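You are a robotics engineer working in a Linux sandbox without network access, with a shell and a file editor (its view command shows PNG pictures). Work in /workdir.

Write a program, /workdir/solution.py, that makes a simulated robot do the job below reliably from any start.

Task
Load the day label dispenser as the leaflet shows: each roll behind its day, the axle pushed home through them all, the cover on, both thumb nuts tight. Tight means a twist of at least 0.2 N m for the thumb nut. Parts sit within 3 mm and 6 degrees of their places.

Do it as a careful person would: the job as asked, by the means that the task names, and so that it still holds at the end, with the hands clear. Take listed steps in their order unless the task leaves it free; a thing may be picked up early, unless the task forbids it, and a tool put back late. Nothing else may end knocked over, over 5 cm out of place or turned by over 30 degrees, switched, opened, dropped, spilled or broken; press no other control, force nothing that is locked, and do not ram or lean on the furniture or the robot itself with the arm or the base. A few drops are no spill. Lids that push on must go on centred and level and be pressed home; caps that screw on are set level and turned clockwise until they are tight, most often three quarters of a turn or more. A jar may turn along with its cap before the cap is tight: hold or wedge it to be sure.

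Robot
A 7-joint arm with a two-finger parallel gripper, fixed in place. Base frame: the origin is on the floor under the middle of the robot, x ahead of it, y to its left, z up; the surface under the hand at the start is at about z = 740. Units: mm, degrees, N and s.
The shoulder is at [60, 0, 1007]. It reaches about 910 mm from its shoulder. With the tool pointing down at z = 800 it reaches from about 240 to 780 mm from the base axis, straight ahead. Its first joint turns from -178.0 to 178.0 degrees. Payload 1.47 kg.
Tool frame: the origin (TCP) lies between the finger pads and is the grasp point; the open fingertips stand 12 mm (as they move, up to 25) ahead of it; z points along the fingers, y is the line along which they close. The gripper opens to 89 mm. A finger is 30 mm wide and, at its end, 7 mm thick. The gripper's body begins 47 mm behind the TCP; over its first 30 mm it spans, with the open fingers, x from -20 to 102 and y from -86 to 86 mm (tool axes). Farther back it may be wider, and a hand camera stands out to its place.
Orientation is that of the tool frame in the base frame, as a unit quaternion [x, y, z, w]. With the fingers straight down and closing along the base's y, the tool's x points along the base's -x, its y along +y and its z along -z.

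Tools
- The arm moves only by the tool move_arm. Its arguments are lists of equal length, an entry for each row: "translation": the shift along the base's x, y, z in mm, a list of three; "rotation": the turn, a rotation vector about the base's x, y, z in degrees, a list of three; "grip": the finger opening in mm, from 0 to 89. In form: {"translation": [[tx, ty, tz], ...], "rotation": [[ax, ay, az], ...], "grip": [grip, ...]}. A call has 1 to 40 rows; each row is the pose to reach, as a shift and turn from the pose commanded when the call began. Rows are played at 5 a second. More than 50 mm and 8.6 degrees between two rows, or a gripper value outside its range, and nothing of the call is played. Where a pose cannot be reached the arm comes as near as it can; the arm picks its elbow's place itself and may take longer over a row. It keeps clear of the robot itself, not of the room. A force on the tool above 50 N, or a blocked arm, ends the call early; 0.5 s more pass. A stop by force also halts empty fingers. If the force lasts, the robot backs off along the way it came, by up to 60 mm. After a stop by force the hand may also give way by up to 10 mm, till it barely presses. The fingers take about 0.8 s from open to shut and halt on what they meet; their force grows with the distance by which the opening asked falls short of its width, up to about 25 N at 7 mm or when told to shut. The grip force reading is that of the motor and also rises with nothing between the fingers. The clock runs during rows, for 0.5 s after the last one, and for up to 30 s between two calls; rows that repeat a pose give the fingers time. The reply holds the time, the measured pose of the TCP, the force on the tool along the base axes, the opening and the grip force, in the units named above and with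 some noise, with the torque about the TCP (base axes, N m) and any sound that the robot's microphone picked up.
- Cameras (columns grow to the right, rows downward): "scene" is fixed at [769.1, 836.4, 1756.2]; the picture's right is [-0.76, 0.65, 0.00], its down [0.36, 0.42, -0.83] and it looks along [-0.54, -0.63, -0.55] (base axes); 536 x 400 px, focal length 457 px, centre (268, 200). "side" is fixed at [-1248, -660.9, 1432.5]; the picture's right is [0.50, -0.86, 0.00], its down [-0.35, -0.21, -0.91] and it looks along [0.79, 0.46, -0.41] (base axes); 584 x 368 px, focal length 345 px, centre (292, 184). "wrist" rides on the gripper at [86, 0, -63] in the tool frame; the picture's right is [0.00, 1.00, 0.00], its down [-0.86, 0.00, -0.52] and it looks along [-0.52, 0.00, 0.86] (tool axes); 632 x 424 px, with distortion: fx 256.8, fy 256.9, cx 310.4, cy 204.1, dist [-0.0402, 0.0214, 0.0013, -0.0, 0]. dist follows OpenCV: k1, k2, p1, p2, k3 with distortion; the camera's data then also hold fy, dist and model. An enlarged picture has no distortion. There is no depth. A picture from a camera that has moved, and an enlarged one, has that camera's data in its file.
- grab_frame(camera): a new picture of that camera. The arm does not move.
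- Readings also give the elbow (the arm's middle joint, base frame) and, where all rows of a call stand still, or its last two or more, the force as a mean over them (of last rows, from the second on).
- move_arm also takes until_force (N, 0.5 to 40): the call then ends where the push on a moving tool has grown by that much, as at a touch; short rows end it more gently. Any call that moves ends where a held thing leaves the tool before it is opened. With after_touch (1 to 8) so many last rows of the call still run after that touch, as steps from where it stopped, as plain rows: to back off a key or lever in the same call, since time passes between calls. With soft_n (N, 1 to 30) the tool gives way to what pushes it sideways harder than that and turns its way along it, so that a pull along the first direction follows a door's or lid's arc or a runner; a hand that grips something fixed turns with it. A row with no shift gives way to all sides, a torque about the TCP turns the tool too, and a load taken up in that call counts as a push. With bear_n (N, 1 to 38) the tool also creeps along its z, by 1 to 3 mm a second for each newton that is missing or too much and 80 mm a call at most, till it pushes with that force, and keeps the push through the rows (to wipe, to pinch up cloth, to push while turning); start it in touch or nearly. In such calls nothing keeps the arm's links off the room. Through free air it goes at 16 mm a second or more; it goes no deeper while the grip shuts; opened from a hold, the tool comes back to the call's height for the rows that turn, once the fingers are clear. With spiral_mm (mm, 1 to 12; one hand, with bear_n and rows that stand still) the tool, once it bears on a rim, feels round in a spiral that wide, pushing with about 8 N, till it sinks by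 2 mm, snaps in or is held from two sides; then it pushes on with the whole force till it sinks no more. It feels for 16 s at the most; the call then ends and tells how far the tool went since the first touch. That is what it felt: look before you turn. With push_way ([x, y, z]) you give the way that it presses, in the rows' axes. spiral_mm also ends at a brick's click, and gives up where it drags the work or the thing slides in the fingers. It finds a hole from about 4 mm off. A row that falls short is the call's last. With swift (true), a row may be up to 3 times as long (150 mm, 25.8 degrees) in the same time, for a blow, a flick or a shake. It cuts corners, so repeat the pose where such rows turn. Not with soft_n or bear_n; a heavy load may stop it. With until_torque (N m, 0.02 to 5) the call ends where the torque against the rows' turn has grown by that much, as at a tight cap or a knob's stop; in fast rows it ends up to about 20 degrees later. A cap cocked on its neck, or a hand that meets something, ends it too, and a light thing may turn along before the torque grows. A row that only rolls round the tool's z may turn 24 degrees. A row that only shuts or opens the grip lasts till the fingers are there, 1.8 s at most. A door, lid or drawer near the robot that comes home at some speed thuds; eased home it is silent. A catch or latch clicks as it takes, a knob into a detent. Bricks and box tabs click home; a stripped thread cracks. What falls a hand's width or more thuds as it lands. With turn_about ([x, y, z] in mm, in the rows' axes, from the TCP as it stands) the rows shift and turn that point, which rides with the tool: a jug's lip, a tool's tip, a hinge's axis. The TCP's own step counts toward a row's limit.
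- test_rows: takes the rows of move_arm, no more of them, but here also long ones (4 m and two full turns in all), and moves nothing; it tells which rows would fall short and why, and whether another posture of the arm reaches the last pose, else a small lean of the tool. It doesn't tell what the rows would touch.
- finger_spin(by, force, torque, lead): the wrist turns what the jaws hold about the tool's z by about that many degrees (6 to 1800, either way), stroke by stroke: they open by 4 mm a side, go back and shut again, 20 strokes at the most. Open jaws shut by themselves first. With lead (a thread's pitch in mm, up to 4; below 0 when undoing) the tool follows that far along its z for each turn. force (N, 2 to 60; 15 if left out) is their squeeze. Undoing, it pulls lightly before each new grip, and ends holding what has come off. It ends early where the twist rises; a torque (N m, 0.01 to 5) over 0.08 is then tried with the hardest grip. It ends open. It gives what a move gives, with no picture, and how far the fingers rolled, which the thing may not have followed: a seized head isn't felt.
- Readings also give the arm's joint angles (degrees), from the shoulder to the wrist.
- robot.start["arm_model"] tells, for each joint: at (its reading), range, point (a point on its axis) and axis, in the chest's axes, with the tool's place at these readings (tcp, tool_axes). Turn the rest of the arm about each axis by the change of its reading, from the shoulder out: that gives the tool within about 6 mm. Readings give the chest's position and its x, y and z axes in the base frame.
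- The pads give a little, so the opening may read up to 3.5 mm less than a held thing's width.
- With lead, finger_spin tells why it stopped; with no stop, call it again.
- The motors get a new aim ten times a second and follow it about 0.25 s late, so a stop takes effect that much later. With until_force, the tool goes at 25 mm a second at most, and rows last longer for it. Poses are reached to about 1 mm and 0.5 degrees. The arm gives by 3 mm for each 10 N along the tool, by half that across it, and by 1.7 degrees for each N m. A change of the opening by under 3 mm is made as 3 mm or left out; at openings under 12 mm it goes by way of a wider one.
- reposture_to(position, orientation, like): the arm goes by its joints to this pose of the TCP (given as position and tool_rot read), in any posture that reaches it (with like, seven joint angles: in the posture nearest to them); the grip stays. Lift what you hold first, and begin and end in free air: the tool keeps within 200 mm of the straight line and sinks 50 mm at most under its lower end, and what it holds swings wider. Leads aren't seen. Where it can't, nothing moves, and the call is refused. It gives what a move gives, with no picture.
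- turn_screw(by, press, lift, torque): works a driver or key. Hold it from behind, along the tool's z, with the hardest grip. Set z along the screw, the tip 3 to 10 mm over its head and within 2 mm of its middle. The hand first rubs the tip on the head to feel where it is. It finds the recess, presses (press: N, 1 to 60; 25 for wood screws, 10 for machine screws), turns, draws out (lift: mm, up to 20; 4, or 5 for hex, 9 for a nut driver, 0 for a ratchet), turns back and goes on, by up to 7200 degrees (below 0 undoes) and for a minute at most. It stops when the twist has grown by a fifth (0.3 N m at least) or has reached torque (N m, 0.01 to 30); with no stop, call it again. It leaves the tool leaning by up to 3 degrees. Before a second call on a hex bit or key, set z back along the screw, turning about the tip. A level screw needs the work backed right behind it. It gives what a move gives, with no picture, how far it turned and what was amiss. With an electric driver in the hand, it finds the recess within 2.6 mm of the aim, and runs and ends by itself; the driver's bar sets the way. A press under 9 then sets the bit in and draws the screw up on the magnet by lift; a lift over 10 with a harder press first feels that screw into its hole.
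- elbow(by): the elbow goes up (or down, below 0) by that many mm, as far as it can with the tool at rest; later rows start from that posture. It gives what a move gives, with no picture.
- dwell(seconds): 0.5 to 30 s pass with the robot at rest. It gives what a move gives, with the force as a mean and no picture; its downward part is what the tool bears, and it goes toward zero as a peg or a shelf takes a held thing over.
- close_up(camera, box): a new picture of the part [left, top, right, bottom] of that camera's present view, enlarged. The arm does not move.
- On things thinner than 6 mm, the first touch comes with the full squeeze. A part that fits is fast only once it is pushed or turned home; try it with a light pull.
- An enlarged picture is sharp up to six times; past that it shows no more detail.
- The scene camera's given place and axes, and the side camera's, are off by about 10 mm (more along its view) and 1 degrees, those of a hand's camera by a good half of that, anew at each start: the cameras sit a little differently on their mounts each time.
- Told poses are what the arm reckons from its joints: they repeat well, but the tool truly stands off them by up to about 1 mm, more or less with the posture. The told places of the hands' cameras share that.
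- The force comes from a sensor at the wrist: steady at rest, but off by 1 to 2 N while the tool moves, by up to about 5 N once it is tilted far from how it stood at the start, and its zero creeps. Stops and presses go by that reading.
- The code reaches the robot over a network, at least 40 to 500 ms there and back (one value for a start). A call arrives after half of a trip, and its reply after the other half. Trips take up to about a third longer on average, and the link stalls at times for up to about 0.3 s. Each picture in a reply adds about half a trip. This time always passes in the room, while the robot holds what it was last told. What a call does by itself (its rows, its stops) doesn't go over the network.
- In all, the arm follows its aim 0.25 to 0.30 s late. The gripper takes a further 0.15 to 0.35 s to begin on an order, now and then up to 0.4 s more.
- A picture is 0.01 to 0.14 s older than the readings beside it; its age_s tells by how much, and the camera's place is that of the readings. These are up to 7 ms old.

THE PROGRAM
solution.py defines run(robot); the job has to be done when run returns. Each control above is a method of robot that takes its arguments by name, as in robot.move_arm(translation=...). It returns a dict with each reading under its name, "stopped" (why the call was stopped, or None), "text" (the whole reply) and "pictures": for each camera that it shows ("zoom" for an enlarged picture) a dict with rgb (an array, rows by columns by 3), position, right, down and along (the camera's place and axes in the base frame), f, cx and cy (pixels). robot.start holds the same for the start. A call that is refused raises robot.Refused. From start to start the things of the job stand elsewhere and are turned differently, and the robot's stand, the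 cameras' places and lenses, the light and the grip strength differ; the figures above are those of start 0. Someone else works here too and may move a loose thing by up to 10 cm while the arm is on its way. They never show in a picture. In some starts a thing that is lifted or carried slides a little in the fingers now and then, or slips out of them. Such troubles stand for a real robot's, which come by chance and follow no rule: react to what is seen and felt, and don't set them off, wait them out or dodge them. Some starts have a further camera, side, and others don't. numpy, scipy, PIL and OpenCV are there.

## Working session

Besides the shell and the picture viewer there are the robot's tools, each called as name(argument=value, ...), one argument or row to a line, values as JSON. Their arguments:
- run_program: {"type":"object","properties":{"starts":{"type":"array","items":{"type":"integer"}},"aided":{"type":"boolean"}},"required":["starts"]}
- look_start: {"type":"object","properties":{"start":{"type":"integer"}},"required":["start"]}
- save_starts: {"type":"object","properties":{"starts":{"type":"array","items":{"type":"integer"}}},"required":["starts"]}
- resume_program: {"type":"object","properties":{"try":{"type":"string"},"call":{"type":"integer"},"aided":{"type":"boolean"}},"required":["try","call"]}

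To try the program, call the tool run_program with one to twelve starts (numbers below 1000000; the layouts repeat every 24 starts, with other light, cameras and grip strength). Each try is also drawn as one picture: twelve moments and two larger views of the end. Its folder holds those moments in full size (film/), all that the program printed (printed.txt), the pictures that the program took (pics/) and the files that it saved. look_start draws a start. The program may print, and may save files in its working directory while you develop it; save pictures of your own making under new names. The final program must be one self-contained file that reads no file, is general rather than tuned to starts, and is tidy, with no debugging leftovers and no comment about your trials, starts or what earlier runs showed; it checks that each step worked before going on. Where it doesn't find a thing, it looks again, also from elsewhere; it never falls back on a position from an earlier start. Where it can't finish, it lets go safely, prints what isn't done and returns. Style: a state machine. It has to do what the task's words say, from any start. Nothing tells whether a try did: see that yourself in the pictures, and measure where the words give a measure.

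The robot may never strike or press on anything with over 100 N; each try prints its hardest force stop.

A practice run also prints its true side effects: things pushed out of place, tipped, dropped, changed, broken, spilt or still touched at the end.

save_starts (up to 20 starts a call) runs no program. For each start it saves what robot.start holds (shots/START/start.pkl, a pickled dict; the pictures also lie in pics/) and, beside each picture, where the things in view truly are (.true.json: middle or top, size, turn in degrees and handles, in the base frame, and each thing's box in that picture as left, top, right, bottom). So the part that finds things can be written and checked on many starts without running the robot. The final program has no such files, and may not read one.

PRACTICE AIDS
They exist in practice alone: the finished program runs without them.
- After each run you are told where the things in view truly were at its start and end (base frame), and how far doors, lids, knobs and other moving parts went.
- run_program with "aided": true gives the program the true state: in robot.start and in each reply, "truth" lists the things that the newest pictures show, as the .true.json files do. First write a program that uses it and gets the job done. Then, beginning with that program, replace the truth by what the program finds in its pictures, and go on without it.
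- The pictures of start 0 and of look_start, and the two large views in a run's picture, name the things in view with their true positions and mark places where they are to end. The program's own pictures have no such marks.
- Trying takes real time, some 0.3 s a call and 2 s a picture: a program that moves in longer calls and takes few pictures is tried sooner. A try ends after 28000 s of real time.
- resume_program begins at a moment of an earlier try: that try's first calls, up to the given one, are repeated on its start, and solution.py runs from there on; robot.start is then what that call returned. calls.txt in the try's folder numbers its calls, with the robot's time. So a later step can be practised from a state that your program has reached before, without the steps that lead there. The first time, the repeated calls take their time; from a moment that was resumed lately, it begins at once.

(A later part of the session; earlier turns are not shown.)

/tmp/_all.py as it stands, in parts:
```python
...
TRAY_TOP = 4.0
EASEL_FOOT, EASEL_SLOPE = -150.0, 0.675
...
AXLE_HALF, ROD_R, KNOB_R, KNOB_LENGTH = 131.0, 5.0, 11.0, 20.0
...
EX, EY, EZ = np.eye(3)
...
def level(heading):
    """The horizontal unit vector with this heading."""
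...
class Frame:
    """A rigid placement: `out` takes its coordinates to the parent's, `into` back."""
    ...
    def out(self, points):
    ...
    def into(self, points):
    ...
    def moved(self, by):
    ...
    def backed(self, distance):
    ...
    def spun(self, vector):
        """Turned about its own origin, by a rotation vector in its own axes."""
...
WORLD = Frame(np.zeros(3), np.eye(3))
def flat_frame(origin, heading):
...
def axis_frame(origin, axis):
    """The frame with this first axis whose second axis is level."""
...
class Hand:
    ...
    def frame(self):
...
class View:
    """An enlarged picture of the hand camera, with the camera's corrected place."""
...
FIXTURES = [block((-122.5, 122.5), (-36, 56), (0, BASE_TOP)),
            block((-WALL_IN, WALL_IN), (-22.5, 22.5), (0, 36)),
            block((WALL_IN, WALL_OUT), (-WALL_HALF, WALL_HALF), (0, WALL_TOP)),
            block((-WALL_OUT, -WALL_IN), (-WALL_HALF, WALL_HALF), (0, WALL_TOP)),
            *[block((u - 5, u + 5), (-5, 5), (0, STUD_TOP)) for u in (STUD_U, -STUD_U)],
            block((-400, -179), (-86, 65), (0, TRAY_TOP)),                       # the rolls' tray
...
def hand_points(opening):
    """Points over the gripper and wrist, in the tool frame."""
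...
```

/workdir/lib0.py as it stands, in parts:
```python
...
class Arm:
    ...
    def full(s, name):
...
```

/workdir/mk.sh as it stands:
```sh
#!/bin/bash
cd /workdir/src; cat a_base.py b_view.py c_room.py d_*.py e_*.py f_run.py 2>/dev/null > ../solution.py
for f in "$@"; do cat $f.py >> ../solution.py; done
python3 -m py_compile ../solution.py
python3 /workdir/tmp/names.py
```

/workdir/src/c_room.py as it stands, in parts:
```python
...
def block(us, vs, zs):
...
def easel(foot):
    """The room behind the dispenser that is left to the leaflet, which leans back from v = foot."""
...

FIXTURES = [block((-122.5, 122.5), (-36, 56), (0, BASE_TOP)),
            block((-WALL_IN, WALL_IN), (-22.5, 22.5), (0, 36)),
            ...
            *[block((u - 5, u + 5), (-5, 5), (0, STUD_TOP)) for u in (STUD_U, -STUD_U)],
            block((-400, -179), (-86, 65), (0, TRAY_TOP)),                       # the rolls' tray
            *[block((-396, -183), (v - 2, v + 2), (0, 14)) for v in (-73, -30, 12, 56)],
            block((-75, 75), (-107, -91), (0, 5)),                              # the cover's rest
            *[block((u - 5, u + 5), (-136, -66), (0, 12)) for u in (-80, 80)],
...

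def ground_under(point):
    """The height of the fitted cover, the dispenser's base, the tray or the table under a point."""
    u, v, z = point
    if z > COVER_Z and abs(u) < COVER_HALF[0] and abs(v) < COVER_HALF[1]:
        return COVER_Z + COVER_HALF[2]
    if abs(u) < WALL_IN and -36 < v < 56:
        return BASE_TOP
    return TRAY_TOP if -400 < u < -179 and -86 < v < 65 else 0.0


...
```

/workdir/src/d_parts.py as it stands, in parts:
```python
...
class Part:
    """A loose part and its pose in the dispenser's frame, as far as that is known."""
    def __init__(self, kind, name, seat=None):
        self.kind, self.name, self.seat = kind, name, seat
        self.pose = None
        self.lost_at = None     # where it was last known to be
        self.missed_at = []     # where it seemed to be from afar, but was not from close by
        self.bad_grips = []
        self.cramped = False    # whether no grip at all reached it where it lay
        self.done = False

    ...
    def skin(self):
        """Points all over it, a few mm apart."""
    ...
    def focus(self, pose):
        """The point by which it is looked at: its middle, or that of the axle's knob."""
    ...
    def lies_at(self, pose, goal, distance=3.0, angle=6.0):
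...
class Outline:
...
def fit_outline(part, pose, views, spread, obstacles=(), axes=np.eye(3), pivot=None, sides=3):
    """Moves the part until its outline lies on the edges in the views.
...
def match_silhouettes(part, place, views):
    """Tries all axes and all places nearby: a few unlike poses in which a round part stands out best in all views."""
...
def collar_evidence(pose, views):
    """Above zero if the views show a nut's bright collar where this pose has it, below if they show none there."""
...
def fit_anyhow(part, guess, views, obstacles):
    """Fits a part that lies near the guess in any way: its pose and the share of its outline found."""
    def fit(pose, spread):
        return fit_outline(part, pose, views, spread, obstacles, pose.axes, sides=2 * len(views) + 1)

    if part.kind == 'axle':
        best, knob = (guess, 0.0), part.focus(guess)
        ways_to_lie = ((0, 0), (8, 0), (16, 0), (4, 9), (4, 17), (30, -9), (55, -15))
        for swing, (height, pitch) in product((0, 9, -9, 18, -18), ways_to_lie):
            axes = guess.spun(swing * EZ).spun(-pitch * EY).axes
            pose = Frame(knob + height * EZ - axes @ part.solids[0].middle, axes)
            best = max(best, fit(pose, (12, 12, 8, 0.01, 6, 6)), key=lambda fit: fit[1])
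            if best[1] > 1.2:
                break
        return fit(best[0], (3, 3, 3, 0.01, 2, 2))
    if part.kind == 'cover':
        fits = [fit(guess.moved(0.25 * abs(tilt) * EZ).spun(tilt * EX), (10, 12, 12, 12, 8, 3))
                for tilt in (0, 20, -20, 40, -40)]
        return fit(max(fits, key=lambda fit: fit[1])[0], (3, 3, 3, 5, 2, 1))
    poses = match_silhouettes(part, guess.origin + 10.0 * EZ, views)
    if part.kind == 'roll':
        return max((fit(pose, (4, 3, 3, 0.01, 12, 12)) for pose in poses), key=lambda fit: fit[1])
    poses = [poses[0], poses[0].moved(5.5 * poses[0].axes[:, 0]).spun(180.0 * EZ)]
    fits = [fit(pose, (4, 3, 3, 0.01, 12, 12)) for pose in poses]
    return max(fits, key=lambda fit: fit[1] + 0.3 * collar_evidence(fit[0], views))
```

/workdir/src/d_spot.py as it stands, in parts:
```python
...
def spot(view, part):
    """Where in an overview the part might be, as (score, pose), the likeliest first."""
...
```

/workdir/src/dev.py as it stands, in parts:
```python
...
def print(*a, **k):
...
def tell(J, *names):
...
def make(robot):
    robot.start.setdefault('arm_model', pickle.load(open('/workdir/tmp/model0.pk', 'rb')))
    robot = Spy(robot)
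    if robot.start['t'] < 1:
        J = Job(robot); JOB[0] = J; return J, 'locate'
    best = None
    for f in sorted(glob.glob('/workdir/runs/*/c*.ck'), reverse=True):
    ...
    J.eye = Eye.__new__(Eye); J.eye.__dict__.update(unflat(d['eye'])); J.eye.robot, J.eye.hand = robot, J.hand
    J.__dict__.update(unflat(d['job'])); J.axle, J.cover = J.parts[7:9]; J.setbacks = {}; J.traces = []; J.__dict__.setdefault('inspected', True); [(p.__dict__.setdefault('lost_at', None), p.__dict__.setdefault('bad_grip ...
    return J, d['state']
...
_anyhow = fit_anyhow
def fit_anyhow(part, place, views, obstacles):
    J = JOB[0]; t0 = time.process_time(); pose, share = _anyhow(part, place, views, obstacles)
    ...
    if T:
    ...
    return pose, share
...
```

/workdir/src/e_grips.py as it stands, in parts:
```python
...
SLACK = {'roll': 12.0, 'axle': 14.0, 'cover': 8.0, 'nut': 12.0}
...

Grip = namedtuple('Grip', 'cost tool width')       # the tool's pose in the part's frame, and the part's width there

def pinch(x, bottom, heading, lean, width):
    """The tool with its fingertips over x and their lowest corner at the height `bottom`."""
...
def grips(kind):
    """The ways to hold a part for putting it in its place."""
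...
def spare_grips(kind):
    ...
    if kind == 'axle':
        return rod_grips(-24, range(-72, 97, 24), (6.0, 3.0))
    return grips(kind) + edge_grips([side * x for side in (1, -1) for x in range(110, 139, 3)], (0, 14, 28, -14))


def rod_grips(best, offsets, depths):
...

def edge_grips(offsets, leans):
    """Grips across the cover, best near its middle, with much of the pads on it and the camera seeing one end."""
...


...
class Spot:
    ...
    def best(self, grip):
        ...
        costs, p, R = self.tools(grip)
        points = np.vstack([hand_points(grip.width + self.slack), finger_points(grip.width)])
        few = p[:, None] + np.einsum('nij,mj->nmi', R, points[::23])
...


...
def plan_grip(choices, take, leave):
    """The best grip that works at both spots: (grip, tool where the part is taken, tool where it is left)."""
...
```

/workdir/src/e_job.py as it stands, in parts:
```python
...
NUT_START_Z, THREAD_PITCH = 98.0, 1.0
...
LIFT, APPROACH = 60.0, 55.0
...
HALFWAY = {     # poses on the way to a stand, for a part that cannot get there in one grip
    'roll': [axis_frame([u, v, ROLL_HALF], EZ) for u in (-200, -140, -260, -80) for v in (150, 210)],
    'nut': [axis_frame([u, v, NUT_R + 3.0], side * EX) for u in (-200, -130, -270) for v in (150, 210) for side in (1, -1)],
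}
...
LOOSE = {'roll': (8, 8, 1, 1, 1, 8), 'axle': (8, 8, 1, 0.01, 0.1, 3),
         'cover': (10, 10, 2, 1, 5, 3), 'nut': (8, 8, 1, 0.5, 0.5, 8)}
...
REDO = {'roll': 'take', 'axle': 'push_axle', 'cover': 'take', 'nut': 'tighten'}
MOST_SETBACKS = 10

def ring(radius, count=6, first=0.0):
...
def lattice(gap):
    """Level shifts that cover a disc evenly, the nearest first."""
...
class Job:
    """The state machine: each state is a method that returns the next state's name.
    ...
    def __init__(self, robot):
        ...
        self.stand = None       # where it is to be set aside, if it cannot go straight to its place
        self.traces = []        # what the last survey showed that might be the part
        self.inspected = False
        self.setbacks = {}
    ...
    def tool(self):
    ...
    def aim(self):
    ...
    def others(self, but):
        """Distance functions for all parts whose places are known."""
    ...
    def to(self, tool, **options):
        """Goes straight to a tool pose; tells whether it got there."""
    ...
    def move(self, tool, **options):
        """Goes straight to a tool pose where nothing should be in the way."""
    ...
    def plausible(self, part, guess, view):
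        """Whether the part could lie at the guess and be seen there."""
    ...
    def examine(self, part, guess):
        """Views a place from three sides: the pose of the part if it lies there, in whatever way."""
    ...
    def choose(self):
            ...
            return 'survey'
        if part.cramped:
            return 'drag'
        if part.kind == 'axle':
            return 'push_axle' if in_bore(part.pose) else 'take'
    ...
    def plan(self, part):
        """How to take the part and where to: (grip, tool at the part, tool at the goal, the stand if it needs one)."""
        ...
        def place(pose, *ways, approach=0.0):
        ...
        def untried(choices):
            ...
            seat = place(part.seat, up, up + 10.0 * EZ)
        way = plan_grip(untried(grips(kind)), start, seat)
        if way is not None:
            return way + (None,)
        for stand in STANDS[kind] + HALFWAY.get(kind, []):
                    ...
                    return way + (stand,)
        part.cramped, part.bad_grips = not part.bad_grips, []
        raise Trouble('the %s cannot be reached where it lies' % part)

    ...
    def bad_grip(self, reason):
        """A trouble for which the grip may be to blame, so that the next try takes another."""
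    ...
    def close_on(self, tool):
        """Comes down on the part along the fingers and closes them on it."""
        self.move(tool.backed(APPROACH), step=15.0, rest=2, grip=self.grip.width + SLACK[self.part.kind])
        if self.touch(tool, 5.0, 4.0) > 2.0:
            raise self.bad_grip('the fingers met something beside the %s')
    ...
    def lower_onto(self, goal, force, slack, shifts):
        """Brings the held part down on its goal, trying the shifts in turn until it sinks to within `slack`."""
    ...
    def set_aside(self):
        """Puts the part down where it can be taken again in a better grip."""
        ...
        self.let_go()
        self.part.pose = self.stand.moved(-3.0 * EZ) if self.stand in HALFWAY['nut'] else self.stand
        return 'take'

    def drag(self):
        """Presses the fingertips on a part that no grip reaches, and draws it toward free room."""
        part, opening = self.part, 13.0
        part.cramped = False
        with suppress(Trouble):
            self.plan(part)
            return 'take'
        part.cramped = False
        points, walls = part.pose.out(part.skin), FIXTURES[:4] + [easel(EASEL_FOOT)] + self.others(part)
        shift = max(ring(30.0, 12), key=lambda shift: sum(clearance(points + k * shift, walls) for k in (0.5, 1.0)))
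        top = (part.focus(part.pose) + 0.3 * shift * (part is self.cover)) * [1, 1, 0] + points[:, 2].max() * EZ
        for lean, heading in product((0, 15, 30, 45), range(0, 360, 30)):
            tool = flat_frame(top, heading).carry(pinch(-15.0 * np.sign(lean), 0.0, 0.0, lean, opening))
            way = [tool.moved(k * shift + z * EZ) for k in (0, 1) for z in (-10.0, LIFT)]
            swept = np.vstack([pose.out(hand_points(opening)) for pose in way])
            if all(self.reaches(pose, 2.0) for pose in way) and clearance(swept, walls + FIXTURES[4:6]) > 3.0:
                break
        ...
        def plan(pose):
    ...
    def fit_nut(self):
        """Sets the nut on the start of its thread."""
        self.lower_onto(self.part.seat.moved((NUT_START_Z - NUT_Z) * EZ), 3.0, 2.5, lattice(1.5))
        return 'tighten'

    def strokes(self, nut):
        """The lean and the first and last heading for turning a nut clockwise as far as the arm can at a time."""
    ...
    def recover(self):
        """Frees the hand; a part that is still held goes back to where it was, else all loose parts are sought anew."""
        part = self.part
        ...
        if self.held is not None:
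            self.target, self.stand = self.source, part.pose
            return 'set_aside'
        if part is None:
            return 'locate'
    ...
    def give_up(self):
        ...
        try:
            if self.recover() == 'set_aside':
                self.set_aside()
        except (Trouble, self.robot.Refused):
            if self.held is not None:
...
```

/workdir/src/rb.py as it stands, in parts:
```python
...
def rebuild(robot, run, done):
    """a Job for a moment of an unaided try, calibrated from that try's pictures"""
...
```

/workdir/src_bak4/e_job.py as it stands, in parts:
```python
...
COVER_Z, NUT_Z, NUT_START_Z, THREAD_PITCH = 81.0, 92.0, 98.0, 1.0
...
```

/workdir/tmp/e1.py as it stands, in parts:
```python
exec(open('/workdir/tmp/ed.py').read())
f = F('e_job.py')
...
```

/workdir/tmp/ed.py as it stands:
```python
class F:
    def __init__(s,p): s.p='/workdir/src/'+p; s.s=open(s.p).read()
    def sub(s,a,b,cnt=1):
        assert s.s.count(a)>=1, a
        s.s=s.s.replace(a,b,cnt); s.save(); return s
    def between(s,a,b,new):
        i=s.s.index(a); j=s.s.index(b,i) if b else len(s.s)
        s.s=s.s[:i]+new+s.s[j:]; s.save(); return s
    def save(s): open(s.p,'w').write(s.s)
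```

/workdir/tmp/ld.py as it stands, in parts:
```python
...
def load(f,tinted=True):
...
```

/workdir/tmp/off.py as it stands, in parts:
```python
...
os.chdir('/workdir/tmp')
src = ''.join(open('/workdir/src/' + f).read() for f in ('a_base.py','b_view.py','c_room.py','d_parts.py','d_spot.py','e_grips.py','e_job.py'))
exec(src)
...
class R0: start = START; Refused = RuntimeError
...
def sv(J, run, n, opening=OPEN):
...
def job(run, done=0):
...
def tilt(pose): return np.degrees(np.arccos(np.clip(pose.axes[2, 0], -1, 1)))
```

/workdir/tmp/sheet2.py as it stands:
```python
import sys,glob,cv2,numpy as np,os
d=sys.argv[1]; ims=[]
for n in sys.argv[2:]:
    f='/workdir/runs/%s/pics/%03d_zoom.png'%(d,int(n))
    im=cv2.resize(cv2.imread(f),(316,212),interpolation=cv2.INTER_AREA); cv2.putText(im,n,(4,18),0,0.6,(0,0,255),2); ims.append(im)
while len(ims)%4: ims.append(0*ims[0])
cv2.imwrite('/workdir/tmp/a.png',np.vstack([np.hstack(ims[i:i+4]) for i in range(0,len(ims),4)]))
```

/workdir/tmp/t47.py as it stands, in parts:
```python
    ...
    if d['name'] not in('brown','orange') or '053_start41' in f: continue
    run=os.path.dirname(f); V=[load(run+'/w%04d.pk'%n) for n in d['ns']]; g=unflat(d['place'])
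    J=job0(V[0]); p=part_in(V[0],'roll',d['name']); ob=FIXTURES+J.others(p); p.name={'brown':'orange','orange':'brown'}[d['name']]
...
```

```bash
cd /workdir && cat > tmp/u1.py <<'E'
exec(open('/workdir/tmp/off.py').read())
run='062_start128'; J=job(run,9); nut=J.part
def tryit(ov,cf,ex,lb,others=()):
    v=sv(J,run,ov); J.eye.tint=v.white
    sp=[(s,p) for s,p in spot(v,nut) if J.plausible(nut,p,v)]; print([(round(s,2),p.origin,tilt(p)) for s,p in sp][:4])
    for s,p in sp[:4]:
        g,sh=fit_outline(nut,p,[sv(J,run,cf)],LOOSE['nut'],FIXTURES+J.others(nut))
        if sh>0.75: break
    print('confirm',g.origin,tilt(g),sh)
    views=[sv(J,run,n) for n in ex]
    for d in ((0,0,0),(.3,.2,0),(-.5,.4,.2),(1,-1,0)):
        print([(p.origin,round(tilt(p))) for p in match_silhouettes(nut,g.origin+d+10*EZ,views)][:3])
        pose,share=fit_anyhow(nut,g.moved(np.array(d)),views,FIXTURES+J.others(nut)); print(' ->',pose.origin,pose.axes[:,0],tilt(pose),share)
    v=sv(J,run,lb); print('hover',v.tool.origin,v.tool.axes[:,2])
tryit(366,367,(371,373,376),379)
tryit(423,424,(428,430,432),435)
tryit(559,560,(563,566,569),573)
for n in (442,448,579,696): v=sv(J,run,n); print(n,v.tool.origin,v.tool.axes[:,2])
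E
python3 tmp/u1.py
```

```text
[(0.95, array([-327.14,  189.57,    8.  ]), np.float64(0.0)), (0.89, array([-256.73,  184.25,    8.  ]), np.float64(0.0)), (0.69, array([-326.7 ,  187.74,   13.5 ]), np.float64(90.0)), (0.67, array([-256.52,  182.7 ,   13.5 ]), np.float64(90.0))]
confirm [-327.53  189.6     8.03] 0.00149821609423643 1.0
[(array([-330.53,  189.6 ,    7.03]), 52), (array([-327.53,  188.6 ,    8.03]), 9), (array([-328.53,  189.6 ,    7.03]), 17)]
 -> [-329.87  189.5     8.51] [ 0.73 -0.12  0.68] 47.4841220360146 0.8139140499194846
[(array([-330.23,  189.8 ,    6.03]), 47), (array([-328.23,  188.8 ,    7.03]), 9), (array([-328.23,  189.8 ,    8.03]), 20)]
 -> [-329.76  189.75    8.3 ] [ 0.67 -0.2   0.71] 44.506044336968905 0.806402290448343
[(array([-328.03,  189.  ,    8.23]), 9), (array([-330.03,  190.  ,    6.23]), 47), (array([-328.03,  190.  ,    7.23]), 20)]
 -> [-327.83  189.03    7.8 ] [-0.02  0.06  1.  ] 3.6197340058040837 0.9874999999999999
[(array([-330.53,  189.6 ,    7.03]), 52), (array([-327.53,  189.6 ,    7.03]), 7), (array([-328.53,  189.6 ,    7.03]), 17)]
 -> [-329.87  189.5     8.51] [ 0.73 -0.12  0.68] 47.4841220360146 0.8139140499194846
hover [-316.78  186.53  106.2 ] [-0.04  0.03 -1.  ]
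[(0.95, array([104.38,  -6.01,  92.  ]), np.float64(0.0)), (0.9, array([-251.9 ,  182.85,    8.  ]), np.float64(0.0)), (0.83, array([-251.6 ,  182.44,   13.5 ]), np.float64(90.0)), (0.8, array([-73.85,  98.26,   8.  ]), np.float64(0.0))]
confirm [104.43  -5.93  92.06] 0.006661714724332635 0.9345238095238095
[(array([105.43,  -5.93,  95.06]), 45), (array([105.43,  -6.93,  95.06]), 56), (array([106.43,  -6.93,  95.06]), 77)]
 -> [105.71  -6.08  94.87] [-0.58  0.1   0.81] 36.1797551975059 0.9826388888888888
[(array([105.73,  -5.73,  95.06]), 36), (array([105.73,  -5.73,  96.06]), 53), (array([106.73,  -6.73,  96.06]), 77)]
 -> [105.7   -6.06  94.81] [-0.57  0.09  0.82] 35.28667303414842 0.9861111111111112
[(array([105.93,  -5.53,  95.26]), 45), (array([105.93,  -6.53,  95.26]), 56), (array([105.93,  -6.53,  96.26]), 77)]
 -> [105.72  -6.07  94.89] [-0.58  0.1   0.81] 36.221272382737524 0.9861111111111112
[(array([106.43,  -5.93,  95.06]), 36), (array([105.43,  -6.93,  96.06]), 49), (array([105.43,  -6.93,  96.06]), 77)]
 -> [105.71  -6.07  94.83] [-0.57  0.09  0.82] 35.32341311454577 0.9826388888888888
hover [ 79.73   8.29 189.28] [ 0.19 -0.14 -0.97]
[(0.95, array([109.22, -13.04,  92.  ]), np.float64(0.0)), (0.92, array([-252.82,  183.03,    8.  ]), np.float64(0.0)), (0.84, array([-252.41,  182.83,   13.5 ]), np.float64(90.0)), (0.77, array([-253.24,  181.4 ,   13.5 ]), np.float64(90.0))]
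confirm [-255.13  184.57    8.06] 0.0001953556492914591 0.9666666666666667
[(array([-256.13,  184.57,    7.06]), 11), (array([-255.13,  183.57,    7.06]), 12), (array([-258.13,  184.57,    7.06]), 52)]
 -> [-255.92  184.17    7.75] [ 0.02 -0.06  1.  ] 3.6810877523012953 0.9912280701754387
[(array([-256.83,  184.77,    7.06]), 11), (array([-255.83,  183.77,    7.06]), 12), (array([-258.83,  183.77,    6.06]), 49)]
 -> [-255.95  184.18    7.75] [ 0.03 -0.07  1.  ] 4.034130544040313 0.9912280701754387
[(array([-256.63,  183.97,    7.26]), 4), (array([-258.63,  183.97,    6.26]), 49), (array([-257.63,  184.97,    6.26]), 47)]
 -> [-255.86  184.04    7.76] [-0.01 -0.01  1.  ] 0.9231017112411753 0.9914473684210526
[(array([-256.13,  183.57,    8.06]), 9), (array([-259.13,  183.57,    6.06]), 49), (array([-256.13,  184.57,    8.06]), 20)]
 -> [-255.86  183.87    7.81] [-0.01  0.05  1.  ] 3.0249322910753524 0.9912280701754387
hover [-272.68  208.5   102.59] [ 0.2  -0.3  -0.93]
442 [117.31  -2.6  140.21] [-0.15  0.4  -0.91]
448 [116.07   1.66 137.91] [-0.08  0.23 -0.97]
579 [114.44  -1.12 140.81] [ 0.21  0.37 -0.91]
696 [113.37  -4.24 140.05] [ 0.29  0.5  -0.82]
```

```bash
cd /workdir && cat > tmp/u2.py <<'E'
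exec(open('/workdir/tmp/off.py').read())
run='062_start135'; J=job(run,7); print(J.frame.origin,J.frame.heading)
fs=sorted(glob.glob('/workdir/runs/%s/pics/*_zoom.png'%run)); ns=[int(os.path.basename(f)[:-9]) for f in fs]
print([ (n) for n in ns if n>270 and json.load(open('/workdir/runs/%s/pics/%03d_zoom.json'%(run,n)))['f']<300])
E
python3 tmp/u2.py; awk '$2>480 && $2<760 {printf "%s:%d%s ", $1,$2,substr($4,1,1)}' runs/062_start135/calls.txt; ls runs/062_start135/pics | grep png | awk -F_ '$1>240&&$1<420{printf "%s ", $1}'
```

```text
[776.01  94.66 740.1 ] -0.053371353212638716
[275, 278, 309, 315, 318, 349, 355, 359, 400, 407, 411, 442, 448, 451, 468, 497, 503, 506, 523, 553, 559, 562, 578, 606, 613, 616, 634, 665, 671, 674, 690, 718, 724, 727, 743]
207:481m 208:483m 209:486m 210:487e 211:491m 212:491c 213:494m 214:494c 215:496m 216:496c 217:499m 218:499c 219:501m 220:502c 221:504m 222:504c 223:507m 224:508c 225:511m 226:511c 227:512c 228:513c 229:514c 230:515c 231:517m 232:517c 233:519c 234:522m 235:523c 236:524c 237:531m 238:531c 239:536m 240:537c 241:541m 242:542c 243:543e 244:550m 245:550c 246:555m 247:559m 248:560e 249:564m 250:564c 251:566m 252:566c 253:569m 254:569c 255:571m 256:571c 257:574m 258:574c 259:576m 260:577c 261:580m 262:580c 263:584m 264:584c 265:585c 266:586c 267:587c 268:588c 269:590m 270:590c 271:592c 272:596m 273:596c 274:598c 275:603m 276:604c 277:609m 278:609c 279:614m 280:614c 281:615e 282:623m 283:623c 284:628m 285:632m 286:633e 287:637m 288:637c 289:639m 290:639c 291:642m 292:642c 293:644m 294:645c 295:647m 296:647c 297:649m 298:650c 299:653m 300:653c 301:657m 302:657c 303:658c 304:659c 305:660c 306:661c 307:663m 308:664c 309:665c 310:669m 311:669c 312:671c 313:677m 314:677c 315:681m 316:681c 317:687m 318:688c 319:689e 320:693m 321:694r 322:696r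 323:697r 324:699r 325:701r 326:702r 327:704r 328:705r 329:707r 330:711m 331:711c 332:717m 333:720m 334:722e 335:725m 336:726c 337:728m 338:728c 339:730m 340:731c 341:733m 342:733c 343:735m 344:736c 345:738m 346:738c 347:742m 348:742c 349:745m 350:746c 351:747c 352:748c 353:749c 354:750c 355:752m 356:754m 357:754c 358:755c 359:759m 241 243 254 256 258 260 262 264 267 269 270 271 272 273 275 276 278 279 281 284 286 289 294 297 299 301 303 305 307 309 310 311 312 313 315 316 318 319 322 324 326 329 335 337 339 341 343 345 347 349 350 351 352 353 355 356 359 360 362 364 366 380 385 387 389 391 393 396 398 400 401 402 403 404 407 408 411 412 414 416 419 
```

```bash
cd /workdir && python3 tmp/sheet2.py 062_start135 241 243 254 267 275 276 278 279 281 284 286 289 319 322 329 360
```

```text
(no output)
```

View /workdir/tmp/a.png

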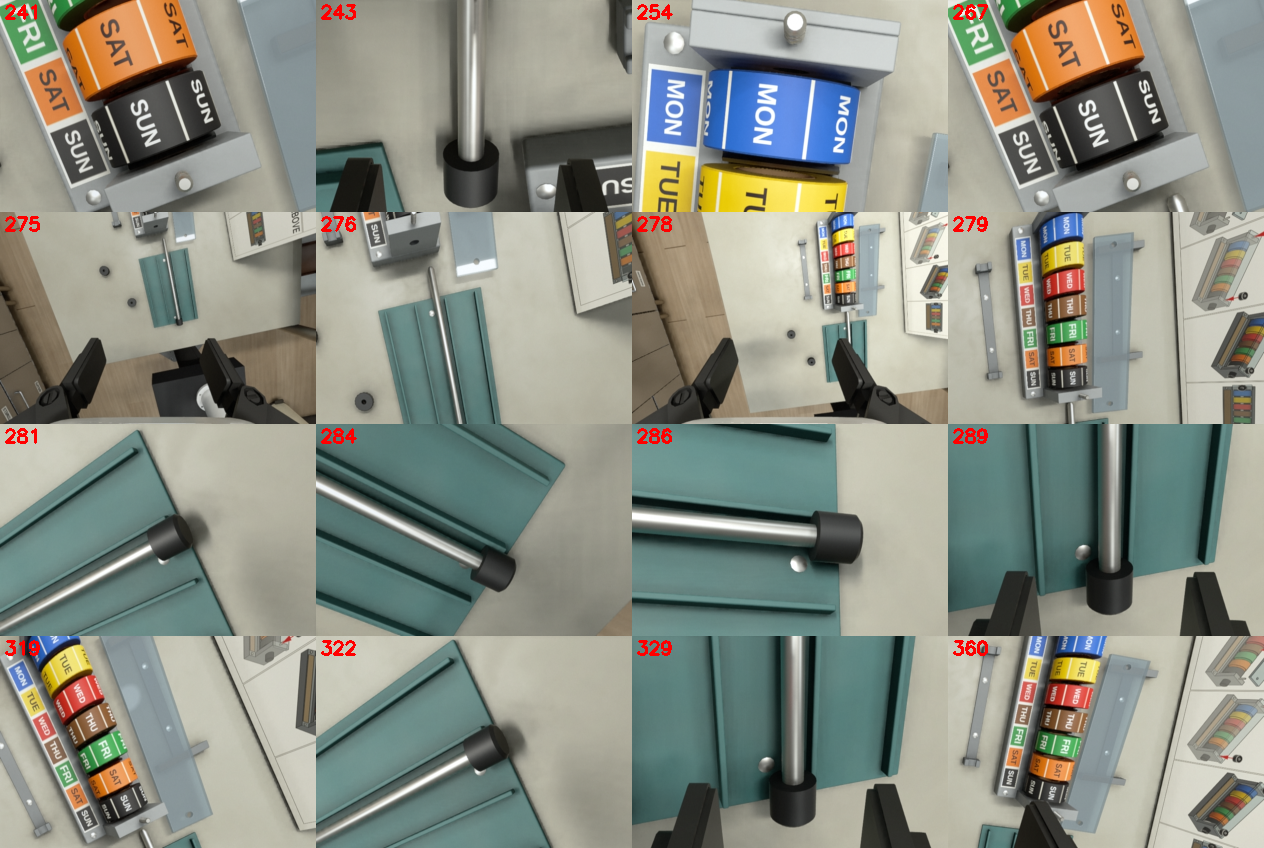

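```bash
cd /workdir && nproc && cat > tmp/u3.py <<'E'
import os
os.environ['OMP_NUM_THREADS']='1'; os.environ['OPENBLAS_NUM_THREADS']='1'
exec(open('/workdir/tmp/off.py').read())
import time, multiprocessing as mp
LAY=[flat_frame([605,75,740],90),flat_frame([605,-25,740],90),flat_frame([410,-445,740],45),flat_frame([775,95,740],0),flat_frame([775,145,740],0)]
def settle(J,mid,h):
    obs=FIXTURES+J.others(J.axle); xs=np.linspace(-129,129,66); rad=np.where(xs<-111,11.,5.)
    P=np.array([*mid,0.])+xs[:,None]*level(h); z=np.full(len(xs),125.)
    for _ in range(60):
        Q=P+z[:,None]*EZ; d=np.min([o(Q) for o in obs],0)-rad; z=z-np.maximum(d,0)
    best=max(((z[i]+(z[j]-z[i])*(8-xs[i])/(xs[j]-xs[i]),(z[j]-z[i])/(xs[j]-xs[i])) for i in range(len(xs)) for j in range(len(xs)) if xs[i]<8<xs[j]))
    return axis_frame([*mid,best[0]-8*best[1]+0.4],level(h)+best[1]*EZ)
def one(k):
    r=np.random.default_rng(k); J=Job(R0); J.frame=LAY[k%5]
    for p in J.parts[:7]: p.done,p.pose=True,p.seat
    J.cover.pose=flat_frame([r.uniform(-30,30),-101,15],0); J.part=J.axle
    J.parts[9].pose=axis_frame([-230,130,8],EZ); J.parts[10].pose=axis_frame([-320,160,8],EZ)
    for _ in range(100):
        if k%2: mid,h=(r.uniform(-330,-255),r.uniform(-75,60)),r.normal(0,3)+180*(r.random()<.15)
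        else: mid,h=(r.uniform(-350,150),r.uniform(-70,230)),r.normal(0,35)+180*(r.random()<.15)
        pose=settle(J,mid,h)
        if pose.origin[2]<(13 if k%2 else 45) and abs(pose.axes[2,0])<0.3: break
    J.axle.pose=pose; t=time.process_time()
    try: g,tool,_,st=J.plan(J.axle); res='direct' if st is None else 'knob' if g.width>15 else 'spare'
    except Trouble: res='none'
    return k,res,pose.origin,pose.heading,np.degrees(np.arcsin(pose.axes[2,0])),time.process_time()-t
if __name__=='__main__':
    with mp.get_context('fork').Pool(int(sys.argv[2])) as P: out=P.map(one,range(int(sys.argv[1])),1)
    from collections import Counter
    for par in (1,0): print('lane' if par else 'any',Counter(o[1] for o in out if o[0]%2==par))
    print('max t',max(o[5] for o in out))
    for o in [o for o in out if o[1]=='none'][:14]: print(o[0],o[0]%5,o[2],'%.0f %.0f %.1fs'%o[3:])
E
time python3 tmp/u3.py 120 $(nproc)
```

```text
2
lane Counter({'spare': 30, 'none': 23, 'direct': 7})
any Counter({'direct': 58, 'spare': 2})
max t 5.6061704689999985
5 0 [-269.4    -5.43   10.2 ] -179 -0 5.3s
11 1 [-309.35  -56.37   10.2 ] 1 -0 4.8s
17 2 [-301.06  -17.2    10.18] -2 -0 5.3s
27 2 [-306.46  -58.64   10.19] -3 -0 4.9s
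33 3 [-303.07   27.11   10.18] 2 -0 4.9s
37 2 [-321.88   39.56   10.2 ] 3 -0 5.3s
41 1 [-303.77   -5.96   10.19] -4 -0 5.1s
43 3 [-313.15   26.49   10.2 ] 1 -0 4.8s
47 2 [-305.94  -47.96   10.19] -1 -0 5.1s
51 1 [-313.75   33.77   10.2 ] 5 -0 5.3s
61 1 [-280.83  -42.75   10.16] -178 -0 4.9s
67 2 [-320.48   -5.61   10.2 ] -1 -0 5.0s
69 4 [-268.75   -1.47   10.2 ] 178 -0 5.0s
81 1 [-292.27  -12.17   11.75] 3 -1 5.6s
real	1m37.270s
user	3m10.206s
sys	0m0.785s
```

```bash
cd /workdir && cat > tmp/p1.py <<'E'
exec(open('/workdir/tmp/ed.py').read())
g=F('e_grips.py')
g.sub("""Grip = namedtuple('Grip', 'cost tool width')       # the tool's pose in the part's frame, and the part's width there""",
"""# The tool's pose in the part's frame, the part's width there, and how much less than usual the fingers open for it.
Grip = namedtuple('Grip', 'cost tool width narrow', defaults=[0.0])""")
g.sub("""        return rod_grips(-24, range(-72, 97, 24), (6.0, 3.0))
""","""        return rod_grips(-24, range(-72, 97, 24), (6.0, 3.0)) + tight_grips()
""")
g.sub('''def edge_grips(''','''def tight_grips():
    """Grips for an axle in a groove: on the rod with barely open fingers, off its middle if need be, or on the knob."""
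    on_rod = [Grip(40.0 + 0.2 * abs(x) + 8.0 * abs(across) - 5.0 * depth,
                   pinch(x, -depth, heading, lean, 2 * ROD_R).moved(across * EY), 2 * ROD_R, 8.0)
              for heading, lean, x, depth, across in product((0, 180), (0, 16), (-92, -68, -44, -20), (5.0, 3.0), range(-4, 5, 2))]
    on_knob = [Grip(130.0 - 3.0 * depth - x, pinch(x + KNOB_LENGTH / 2 - AXLE_HALF, -depth, heading, lean, 2 * KNOB_R), 2 * KNOB_R)
               for heading, lean, x, depth in product((0, 180), (0, 16, -16), (0, -5, -9), (8.0, 4.0))]
    return on_rod + on_knob


def edge_grips(''')
g.sub("hand_points(grip.width + self.slack)","hand_points(grip.width + self.slack - grip.narrow)")
j=F('e_job.py')
j.sub("""        self.move(tool.backed(APPROACH), step=15.0, rest=2, grip=self.grip.width + SLACK[self.part.kind])
""","""        self.move(tool.backed(APPROACH), step=15.0, rest=2, grip=self.grip.width + SLACK[self.part.kind] - self.grip.narrow)
""")
E
python3 tmp/p1.py; time python3 tmp/u3.py 120 2
```

```text
lane Counter({'spare': 49, 'direct': 7, 'knob': 4})
any Counter({'direct': 58, 'spare': 2})
max t 2.9950357590000003
real	0m52.398s
user	1m41.252s
sys	0m0.750s
```

```bash
cd /workdir && cat > tmp/p2.py <<'E'
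exec(open('/workdir/tmp/ed.py').read())
c=F('c_room.py')
c.sub("""FIXTURES = [block((-122.5""","""RIBS = [block((-396, -183), (v - 2, v + 2), (0, 14)) for v in (-73, -30, 12, 56)]
FIXTURES = [block((-122.5""")
c.sub("""            block((-400, -179), (-86, 65), (0, TRAY_TOP)),                       # the rolls' tray
            *[block((-396, -183), (v - 2, v + 2), (0, 14)) for v in (-73, -30, 12, 56)],
""","""            block((-400, -179), (-86, 65), (0, TRAY_TOP)), *RIBS,               # the rolls' tray
""")
c.sub('''def ground_under(''','''def within_work_area(points):
    """How far points stay inside the part of the table on which the job is laid out."""
    return np.minimum(points[..., 0] + 460.0, 300.0 - points[..., 1])


def ground_under(''')
d=F('d_parts.py')
d.sub("        self.cramped = False    # whether no grip at all reached it where it lay\n","        self.cramped_at = None  # the pose in which no grip reached it\n")
d.between("    poses = [poses[0], poses[0].moved(5.5","",'''    poses = [axis_frame(poses[0].origin, EZ)] + poses[:3]
    poses += [pose.moved(5.5 * pose.axes[:, 0]).spun(180.0 * EZ) for pose in poses]
    fits = [fit(pose, (4, 3, 3, 0.01, 12, 12)) for pose in poses]
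    pose, share = max(fits, key=lambda fit: fit[1] + 0.3 * collar_evidence(fit[0], views) + 0.04 * on_end(fit[0]))
    return (axis_frame(pose.origin, np.sign(pose.axes[2, 0]) * EZ) if on_end(pose) else pose), share
''')
d.sub('''def fit_anyhow(''','''def on_end(pose):
    """Whether a round part stands on one of its ends, as nearly as pictures can tell."""
    return abs(pose.axes[2, 0]) > np.cos(np.radians(9.0))


def fit_anyhow(''')
j=F('e_job.py')
j.sub("MOST_SETBACKS = 10","MOST_SETBACKS = 16")
j.sub("""        if part.cramped:
            return 'drag'
""","""        if part.cramped_at is not None and part.lies_at(part.pose, part.cramped_at, 5.0):
            return 'drag'
""")
j.sub("""        self.traces = []
        for number, station""","""            if wanted.kind == 'nut' and np.linalg.norm(wanted.lost_at - wanted.seat.origin) < 50.0:
                pose = self.examine(wanted, wanted.seat)        # the stud must be free before another nut goes there
                wanted.pose = pose if pose is not None and pose.origin[2] > COVER_Z else None
        self.traces = []
        for number, station""")
j.sub("""        way = plan_grip(untried(grips(kind)), start, seat)
        if way is not None:
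""","""        askew = kind == 'nut' and not (on_end(part.pose) and part.pose.origin[2] < COVER_Z)
        way = None if askew else plan_grip(untried(grips(kind)), start, seat)
        if way is not None:
""")
j.sub("        part.cramped, part.bad_grips = not part.bad_grips, []\n","        part.cramped_at, part.bad_grips = part.pose, []\n")
j.sub("""        self.part.pose = self.stand.moved(-3.0 * EZ) if self.stand in HALFWAY['nut'] else self.stand
        return 'take'
""","""        self.part.pose = self.stand.moved(-3.0 * EZ) if self.stand in HALFWAY['nut'] else self.stand
        return 'search' if self.part.kind in ('axle', 'nut') else 'take'
""")
j.between("        part, opening = self.part, 13.0\n","            tool = flat_frame(top, heading)","""        part, opening = self.part, 13.0
        part.cramped_at = None
        points = part.pose.out(part.skin[part.skin[:, 0] < -40.0] if part is self.axle else part.skin)
        walls = FIXTURES[:4] + [easel(EASEL_FOOT)] + self.others(part)

        def crowding(shift):
            return sum(np.exp(-distance(points + k * shift).min() / 12.0)
                       for distance in walls + RIBS + [within_work_area] for k in (0.5, 1.0, 1.0))

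        shift = min(ring(30.0, 12) + ring(16.0, 12) + ring(8.0, 12), key=crowding)
        top = (part.focus(part.pose) + 0.3 * shift * (part is self.cover)) * [1, 1, 0] + points[:, 2].max() * EZ
        for swing, lean, side in product((0, 30, -30, 60, -60, 90), (0, 15, 30, 45), (0, 180)):
            heading = part.pose.heading + swing + side
""")
j.sub("""        self.lower_onto(self.part.seat.moved((NUT_START_Z - NUT_Z) * EZ), 3.0, 2.5, lattice(1.5))
""","""        self.lower_onto(self.part.seat.moved((NUT_START_Z - NUT_Z) * EZ), 3.0, 2.5, lattice(1.5))
        if not self.hand.reply['stopped'] and self.to(self.aim.moved(-2.0 * EZ), step=1.0, until_force=3.0):
            raise self.bad_grip('the %s has missed its stud')
""")
j.sub('''"""Frees the hand; a part that is still held goes back to where it was, else all loose parts are sought anew."""''','''"""Frees the hand and puts back what it still holds; all loose parts are then sought anew."""''')
j.sub("""            self.target, self.stand = self.source, part.pose
            return 'set_aside'
""","""            self.target, self.stand = self.source, part.pose
            self.set_aside()
""")
j.sub("""            if self.recover() == 'set_aside':
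                self.set_aside()
""","""            self.recover()
""")
F('dev.py').sub("p.__dict__.setdefault('cramped', False)","p.__dict__.setdefault('cramped_at', None)")
E
python3 tmp/p2.py && ./mk.sh && sed -n '/    def survey/,/    def search/p' src/e_job.py | head -16; ls runs/*/x*.ex | wc -l; grep -l "x\*\|\.ex" tmp/*.py
```

```text
    def survey(self):
        """Looks over the table, station by station, for all parts whose places are not known."""
        wanted, tries = self.part, self.setbacks.get(self.part, 0)
        stations = [np.array([u, v, 0.0]) + min(tries // 2, 1) * 60.0 * level(130.0 * tries) for u, v in STATIONS]
        if wanted.lost_at is not None:
            stations.insert(0, wanted.lost_at * [1, 1, 0])
            if wanted.kind == 'nut' and np.linalg.norm(wanted.lost_at - wanted.seat.origin) < 50.0:
                pose = self.examine(wanted, wanted.seat)        # the stud must be free before another nut goes there
                wanted.pose = pose if pose is not None and pose.origin[2] > COVER_Z else None
        self.traces = []
        for number, station in enumerate(stations):
            missing = [part for part in self.parts if part.pose is None]
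            if not missing or (wanted not in missing and number > 3):
                break
            self.go(self.vantage(station, 400.0, off_axis=10.0), OPEN, lowest=200.0)
            self.eye.tint = None
399
tmp/b_view_laden.py
tmp/e3.py
tmp/ld.py
tmp/o1.py
tmp/off.py
tmp/p2.py
tmp/t1.py
tmp/t11.py
tmp/t15.py
tmp/t18.py
tmp/t23.py
tmp/t24.py
tmp/t29.py
tmp/t31.py
tmp/t41.py
tmp/t43.py
tmp/t46.py
tmp/t9.py
```

```bash
cd /workdir && python3 - <<'E'
exec(open('/workdir/tmp/ed.py').read())
F('e_job.py').sub("part.lies_at(part.pose, part.cramped_at, 5.0)","part.lies_at(part.pose, part.cramped_at, 10.0, 20.0)")
E
cat > tmp/u4.py <<'E'
import os
os.environ['OMP_NUM_THREADS']='1'; os.environ['OPENBLAS_NUM_THREADS']='1'
exec(open('/workdir/tmp/off.py').read()); cv2.setNumThreads(1)
import time, multiprocessing as mp
s=open('/workdir/src_bak10/d_parts.py').read(); exec(s[s.index('def fit_anyhow'):].replace('def fit_anyhow','def fit_old'))
def un(o):
    if isinstance(o,tuple) and len(o)==3 and isinstance(o[0],str): return Frame(o[1],o[2])
    if isinstance(o,tuple) and len(o)==2 and isinstance(o[0],str):
        p=Part.__new__(Part); p.__dict__.update(un(o[1])); return p
    if isinstance(o,dict): return {k:un(v) for k,v in o.items()}
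    if isinstance(o,list): return [un(v) for v in o]
    return o
def load(f):
    d=pickle.load(open(f,'rb')); rgb=cv2.imdecode(d['png'],1)[...,::-1].copy(); told=Frame(*d['told'])
    v=View(dict(rgb=rgb,f=d['f'],cx=d['centre'][0]+.5,cy=d['centre'][1]+.5,position=told.origin,right=told.axes[:,0],down=told.axes[:,1],along=told.axes[:,2]),Frame(*d['tool']),d['opening'],Frame(*d['mount']),WORLD,d['tint'])
    return v,d
def one(f):
    e=pickle.load(open(f,'rb')); vs=[load(os.path.dirname(f)+'/w%04d.pk'%n) for n in e['ns']]
    parts=un(vs[0][1]['parts']); fr=Frame(*vs[0][1]['frame']); part=[p for p in parts if p.name==e['name']][0]
    obs=FIXTURES+[p.distance for p in parts if p.pose is not None and p is not part]; place=un(e['place'])
    if not isinstance(place,Frame): place=flat_frame(place,0)
    T=[t for _,d in vs for t in d['truth'] or [] if 'thumb' in t['name']]
    if not T: return None
    t=min(T,key=lambda t:np.linalg.norm(fr.into(t['centre'])-place.origin))
    if np.linalg.norm(fr.into(t['centre'])-place.origin)>50: return None
    out=[]
    for fn in (fit_old,fit_anyhow):
        t0=time.process_time(); pose,sh=fn(part,place,[v for v,_ in vs],obs)
        out.append((round(float(np.linalg.norm(pose.origin-fr.into(t['centre']))),1),round(tilt(pose)),round(sh,2),round(time.process_time()-t0,1)))
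    return f[14:],t['tilt'],out
if __name__=='__main__':
    fs=[f for f in sorted(glob.glob('/workdir/runs/*/x*.ex')) if pickle.load(open(f,'rb')).get('kind')=='nut']; print(len(fs))
    with mp.get_context('fork').Pool(2) as P: out=[o for o in P.map(one,fs,1) if o]
    bad=lambda o,k: o[2][k][0]>2.5 or abs(o[2][k][1]-o[1])>12
    print(len(out),'bad old',sum(bad(o,0) for o in out),'new',sum(bad(o,1) for o in out),'max t',max(o[2][1][3] for o in out))
    for o in out:
        if bad(o,0) or bad(o,1): print(o)
    from collections import Counter; print(sorted(Counter(o[1] for o in out).items()))
E
time python3 tmp/u4.py; python3 tmp/u1.py | grep -e '->' | cut -c1-110
```

```text
144
33 bad old 3 new 0 max t 2.5
('049_start10/x0677.ex', 180, [(4.3, 48, 0.71, 1.8), (1.4, 180, 0.94, 2.4)])
('049_start20/x0814.ex', 0, [(3.8, 67, 0.65, 1.9), (1.3, 0, 0.83, 2.5)])
('049_start3/x0999.ex', 0, [(1.5, 17, 0.81, 1.7), (0.7, 0, 0.96, 2.2)])
[(0, 21), (90, 1), (180, 11)]
 -> [-327.9   189.16    7.72] [0. 0. 1.] 0.0 0.9916666666666666
 -> [-327.9   189.17    7.7 ] [0. 0. 1.] 0.0 0.9916666666666666
 -> [-327.84  189.14    7.77] [0. 0. 1.] 0.0 0.9916666666666666
 -> [-327.78  189.19    7.75] [0. 0. 1.] 0.0 0.9958333333333332
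 -> [105.71  -6.08  94.87] [-0.58  0.1   0.81] 36.1797551975059 0.9826388888888888
 -> [105.72  -6.12  94.92] [-0.59  0.12  0.8 ] 37.06232083890187 0.9895833333333334
 -> [105.72  -6.07  94.89] [-0.58  0.1   0.81] 36.221272382737524 0.9861111111111112
 -> [105.72  -6.17  94.99] [-0.58  0.14  0.8 ] 36.78190754632892 0.9891304347826088
 -> [-255.68  184.02    7.78] [0. 0. 1.] 0.0 0.9918650793650793
 -> [-255.69  184.03    7.78] [0. 0. 1.] 0.0 0.9918650793650793
 -> [-255.81  184.05    7.76] [0. 0. 1.] 0.0 0.9916666666666667
 -> [-255.8   184.04    7.79] [0. 0. 1.] 0.0 0.9916666666666667
real	1m12.079s
user	2m15.847s
sys	0m2.771s
```

```bash
cd /workdir && cat src/md.py | cut -c1-220; cat > src/x12.py <<'E'
def make(robot):
    t = robot.start['t']; p = np.array(robot.start['position'])
    run, done = RUN
    J = rebuild(robot, run, done); J.hand.grip = J.hand.width
    J.part.lost_at = LOST
    return J, 'recover'
MAXT = 16
E
echo "RUN, LOST = ('062_start135', 7), np.array([-280., 0, 60])" > src/x13.py; ./mk.sh dev rb m x12 x13
```

```text
# development: every part is dropped once on its way, to practise the recovery
DROPS = dict(roll=1, axle=0, cover=0, nut=0); PER_PART = 6
_travel = Hand.travel; dropped = []; RNG = [None]
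def travel(self, legs, grip=None):
    J = JOB[0]
    if J.held is not None and STATE[0].startswith('fit') and dropped.count(str(J.part)) < DROPS[J.part.kind]:
        dropped.append(str(J.part)); J.setbacks[J.part] = -1; rows = sum(legs, [])
        k = int(RNG[0].integers(1, max(len(rows) - 1, 2))); rows = (rows + rows[-1:] * 3)[:k + 3]
        r = self.robot.move_arm(translation=[(p - self.aim_p).tolist() for p, _ in rows], rotation=[turn_between(self.aim_R, R).tolist() for _, R in rows],
                                grip=[0.0] * (k - 1) + [min(self.width + 5.0, 89.0)] * 4)
        self.resync(r); self.robot.dwell(seconds=3); self.line(grip=0.0, rest=5)
        print('DROP', J.part, 'row', k, 'of', len(sum(legs, [])), J.frame.into(rows[k][0]).round(0), 'w', self.width)
        raise Trouble('dropped')
    return _travel(self, legs, grip)
Hand.travel = travel
def run(robot):
    J, state = make(robot); robot = J.robot
    RNG[0] = np.random.default_rng(int(np.asarray(robot.start['pictures']['wrist']['rgb']).sum()) if 'pictures' in robot.start and robot.start['pictures'] else 1)
    while state != 'done':
        STATE[0] = TAG[0] = state
        robot.verbose = state not in ('locate', 'calibrate', 'survey', 'check', 'inspect')
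        if state in ('take', 'push_axle', 'tighten', 'survey'): checkpoint(J, state)
        print('STATE', state, J.part, 't=%.0f' % robot.t)
        try:
            if state == 'tighten': J.let_go(); J.part.done = True; state = 'choose'; continue
            if state == 'inspect': J.inspected = True; state = 'choose'; continue
            last, state = state, getattr(J, state)()
            if last == 'check' and J.part.done: print('PLACED', J.part, J.setbacks.get(J.part, 0))
        except (Trouble, robot.Refused) as e:
            print('TROUBLE', state, J.part, e)
            peek(J, '' if str(e) == 'dropped' else 'xx')
            state = J.setback(e, 'recover') if state != 'give_up' else 'done'
            if J.part is None and J.setbacks[None] > 2: break
            if J.part is not None and J.setbacks[J.part] >= PER_PART and J.held is None:
                print('SKIPPED', J.part); say('skipped', J.part, robot.n); J.draw_up(); J.part.done = True; state = 'choose'
                if J.part.kind == 'cover' or J.part.pose is None and False: break
                if J.part.pose is None: J.part.pose = flat_frame([0, 900, 0], 0)
        except Exception:
            print(traceback.format_exc()); say(traceback.format_exc()[-300:]); break
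    print('END', state, 'calls', robot.n, 't', robot.t, [str(p) for p in J.parts if not p.done])
    peek(J, '')
```

resume_program(
  try="062_start135",
  call=243,
  aided=true,
)

```text
start 135: the program ran to its end; ended at 1547 s after 420 calls; force stops 0; side effects: none; picture: runs/064_start135/film.png
truly, at the start (base frame, mm): blue label roll middle [457.0, 130.0, 770.0], turned -90.0 degrees; yellow label roll middle [541.0, 44.0, 770.0], turned -90.0 degrees; red label roll middle [401.0, 130.0, 770.0], turned -90.0 degrees; brown label roll middle [569.0, 130.0, 770.0], turned -90.0 degrees; green label roll middle [429.0, 44.0, 770.0], turned -90.0 degrees; orange label roll middle [513.0, 130.0, 770.0], turned -90.0 degrees; black label roll middle [485.0, 44.0, 770.0], turned -90.0 degrees; axle rod middle [650.0, 266.0, 748.0], turned -100.0 degrees; clear cover middle [741.0, 11.0, 755.0], turned 178.0 degrees; thumb nut middle [583.0, 266.0, 748.0], turned -179.0 degrees; thumb nut middle [474.0, 210.0, 748.0], turned -28.0 degrees
truly, at the end (base frame, mm): blue label roll middle [869.0, 97.0, 786.0], turned -90.0 degrees; yellow label roll middle [837.0, 97.0, 786.0], turned -90.0 degrees; red label roll middle [806.0, 97.0, 786.0], turned -90.0 degrees; brown label roll middle [776.0, 95.0, 786.0], turned -90.0 degrees; green label roll middle [744.0, 96.0, 786.0], turned -90.0 degrees; orange label roll middle [713.0, 97.0, 786.0], turned -90.0 degrees; black label roll middle [682.0, 97.0, 786.0], turned -90.0 degrees; axle rod middle [762.0, 95.0, 785.0], turned -180.0 degrees; clear cover middle [775.0, 95.0, 821.0], turned 180.0 degrees; thumb nut middle [892.0, 95.0, 832.0], turned 126.0 degrees; thumb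 nut middle [658.0, 95.0, 832.0], turned -76.0 degrees; day label leaflet middle [748.0, -196.0, 873.0], turned -175.0 degrees
T61 take the axle has left the fingers
end done calls 417 t 1542.4 []
```

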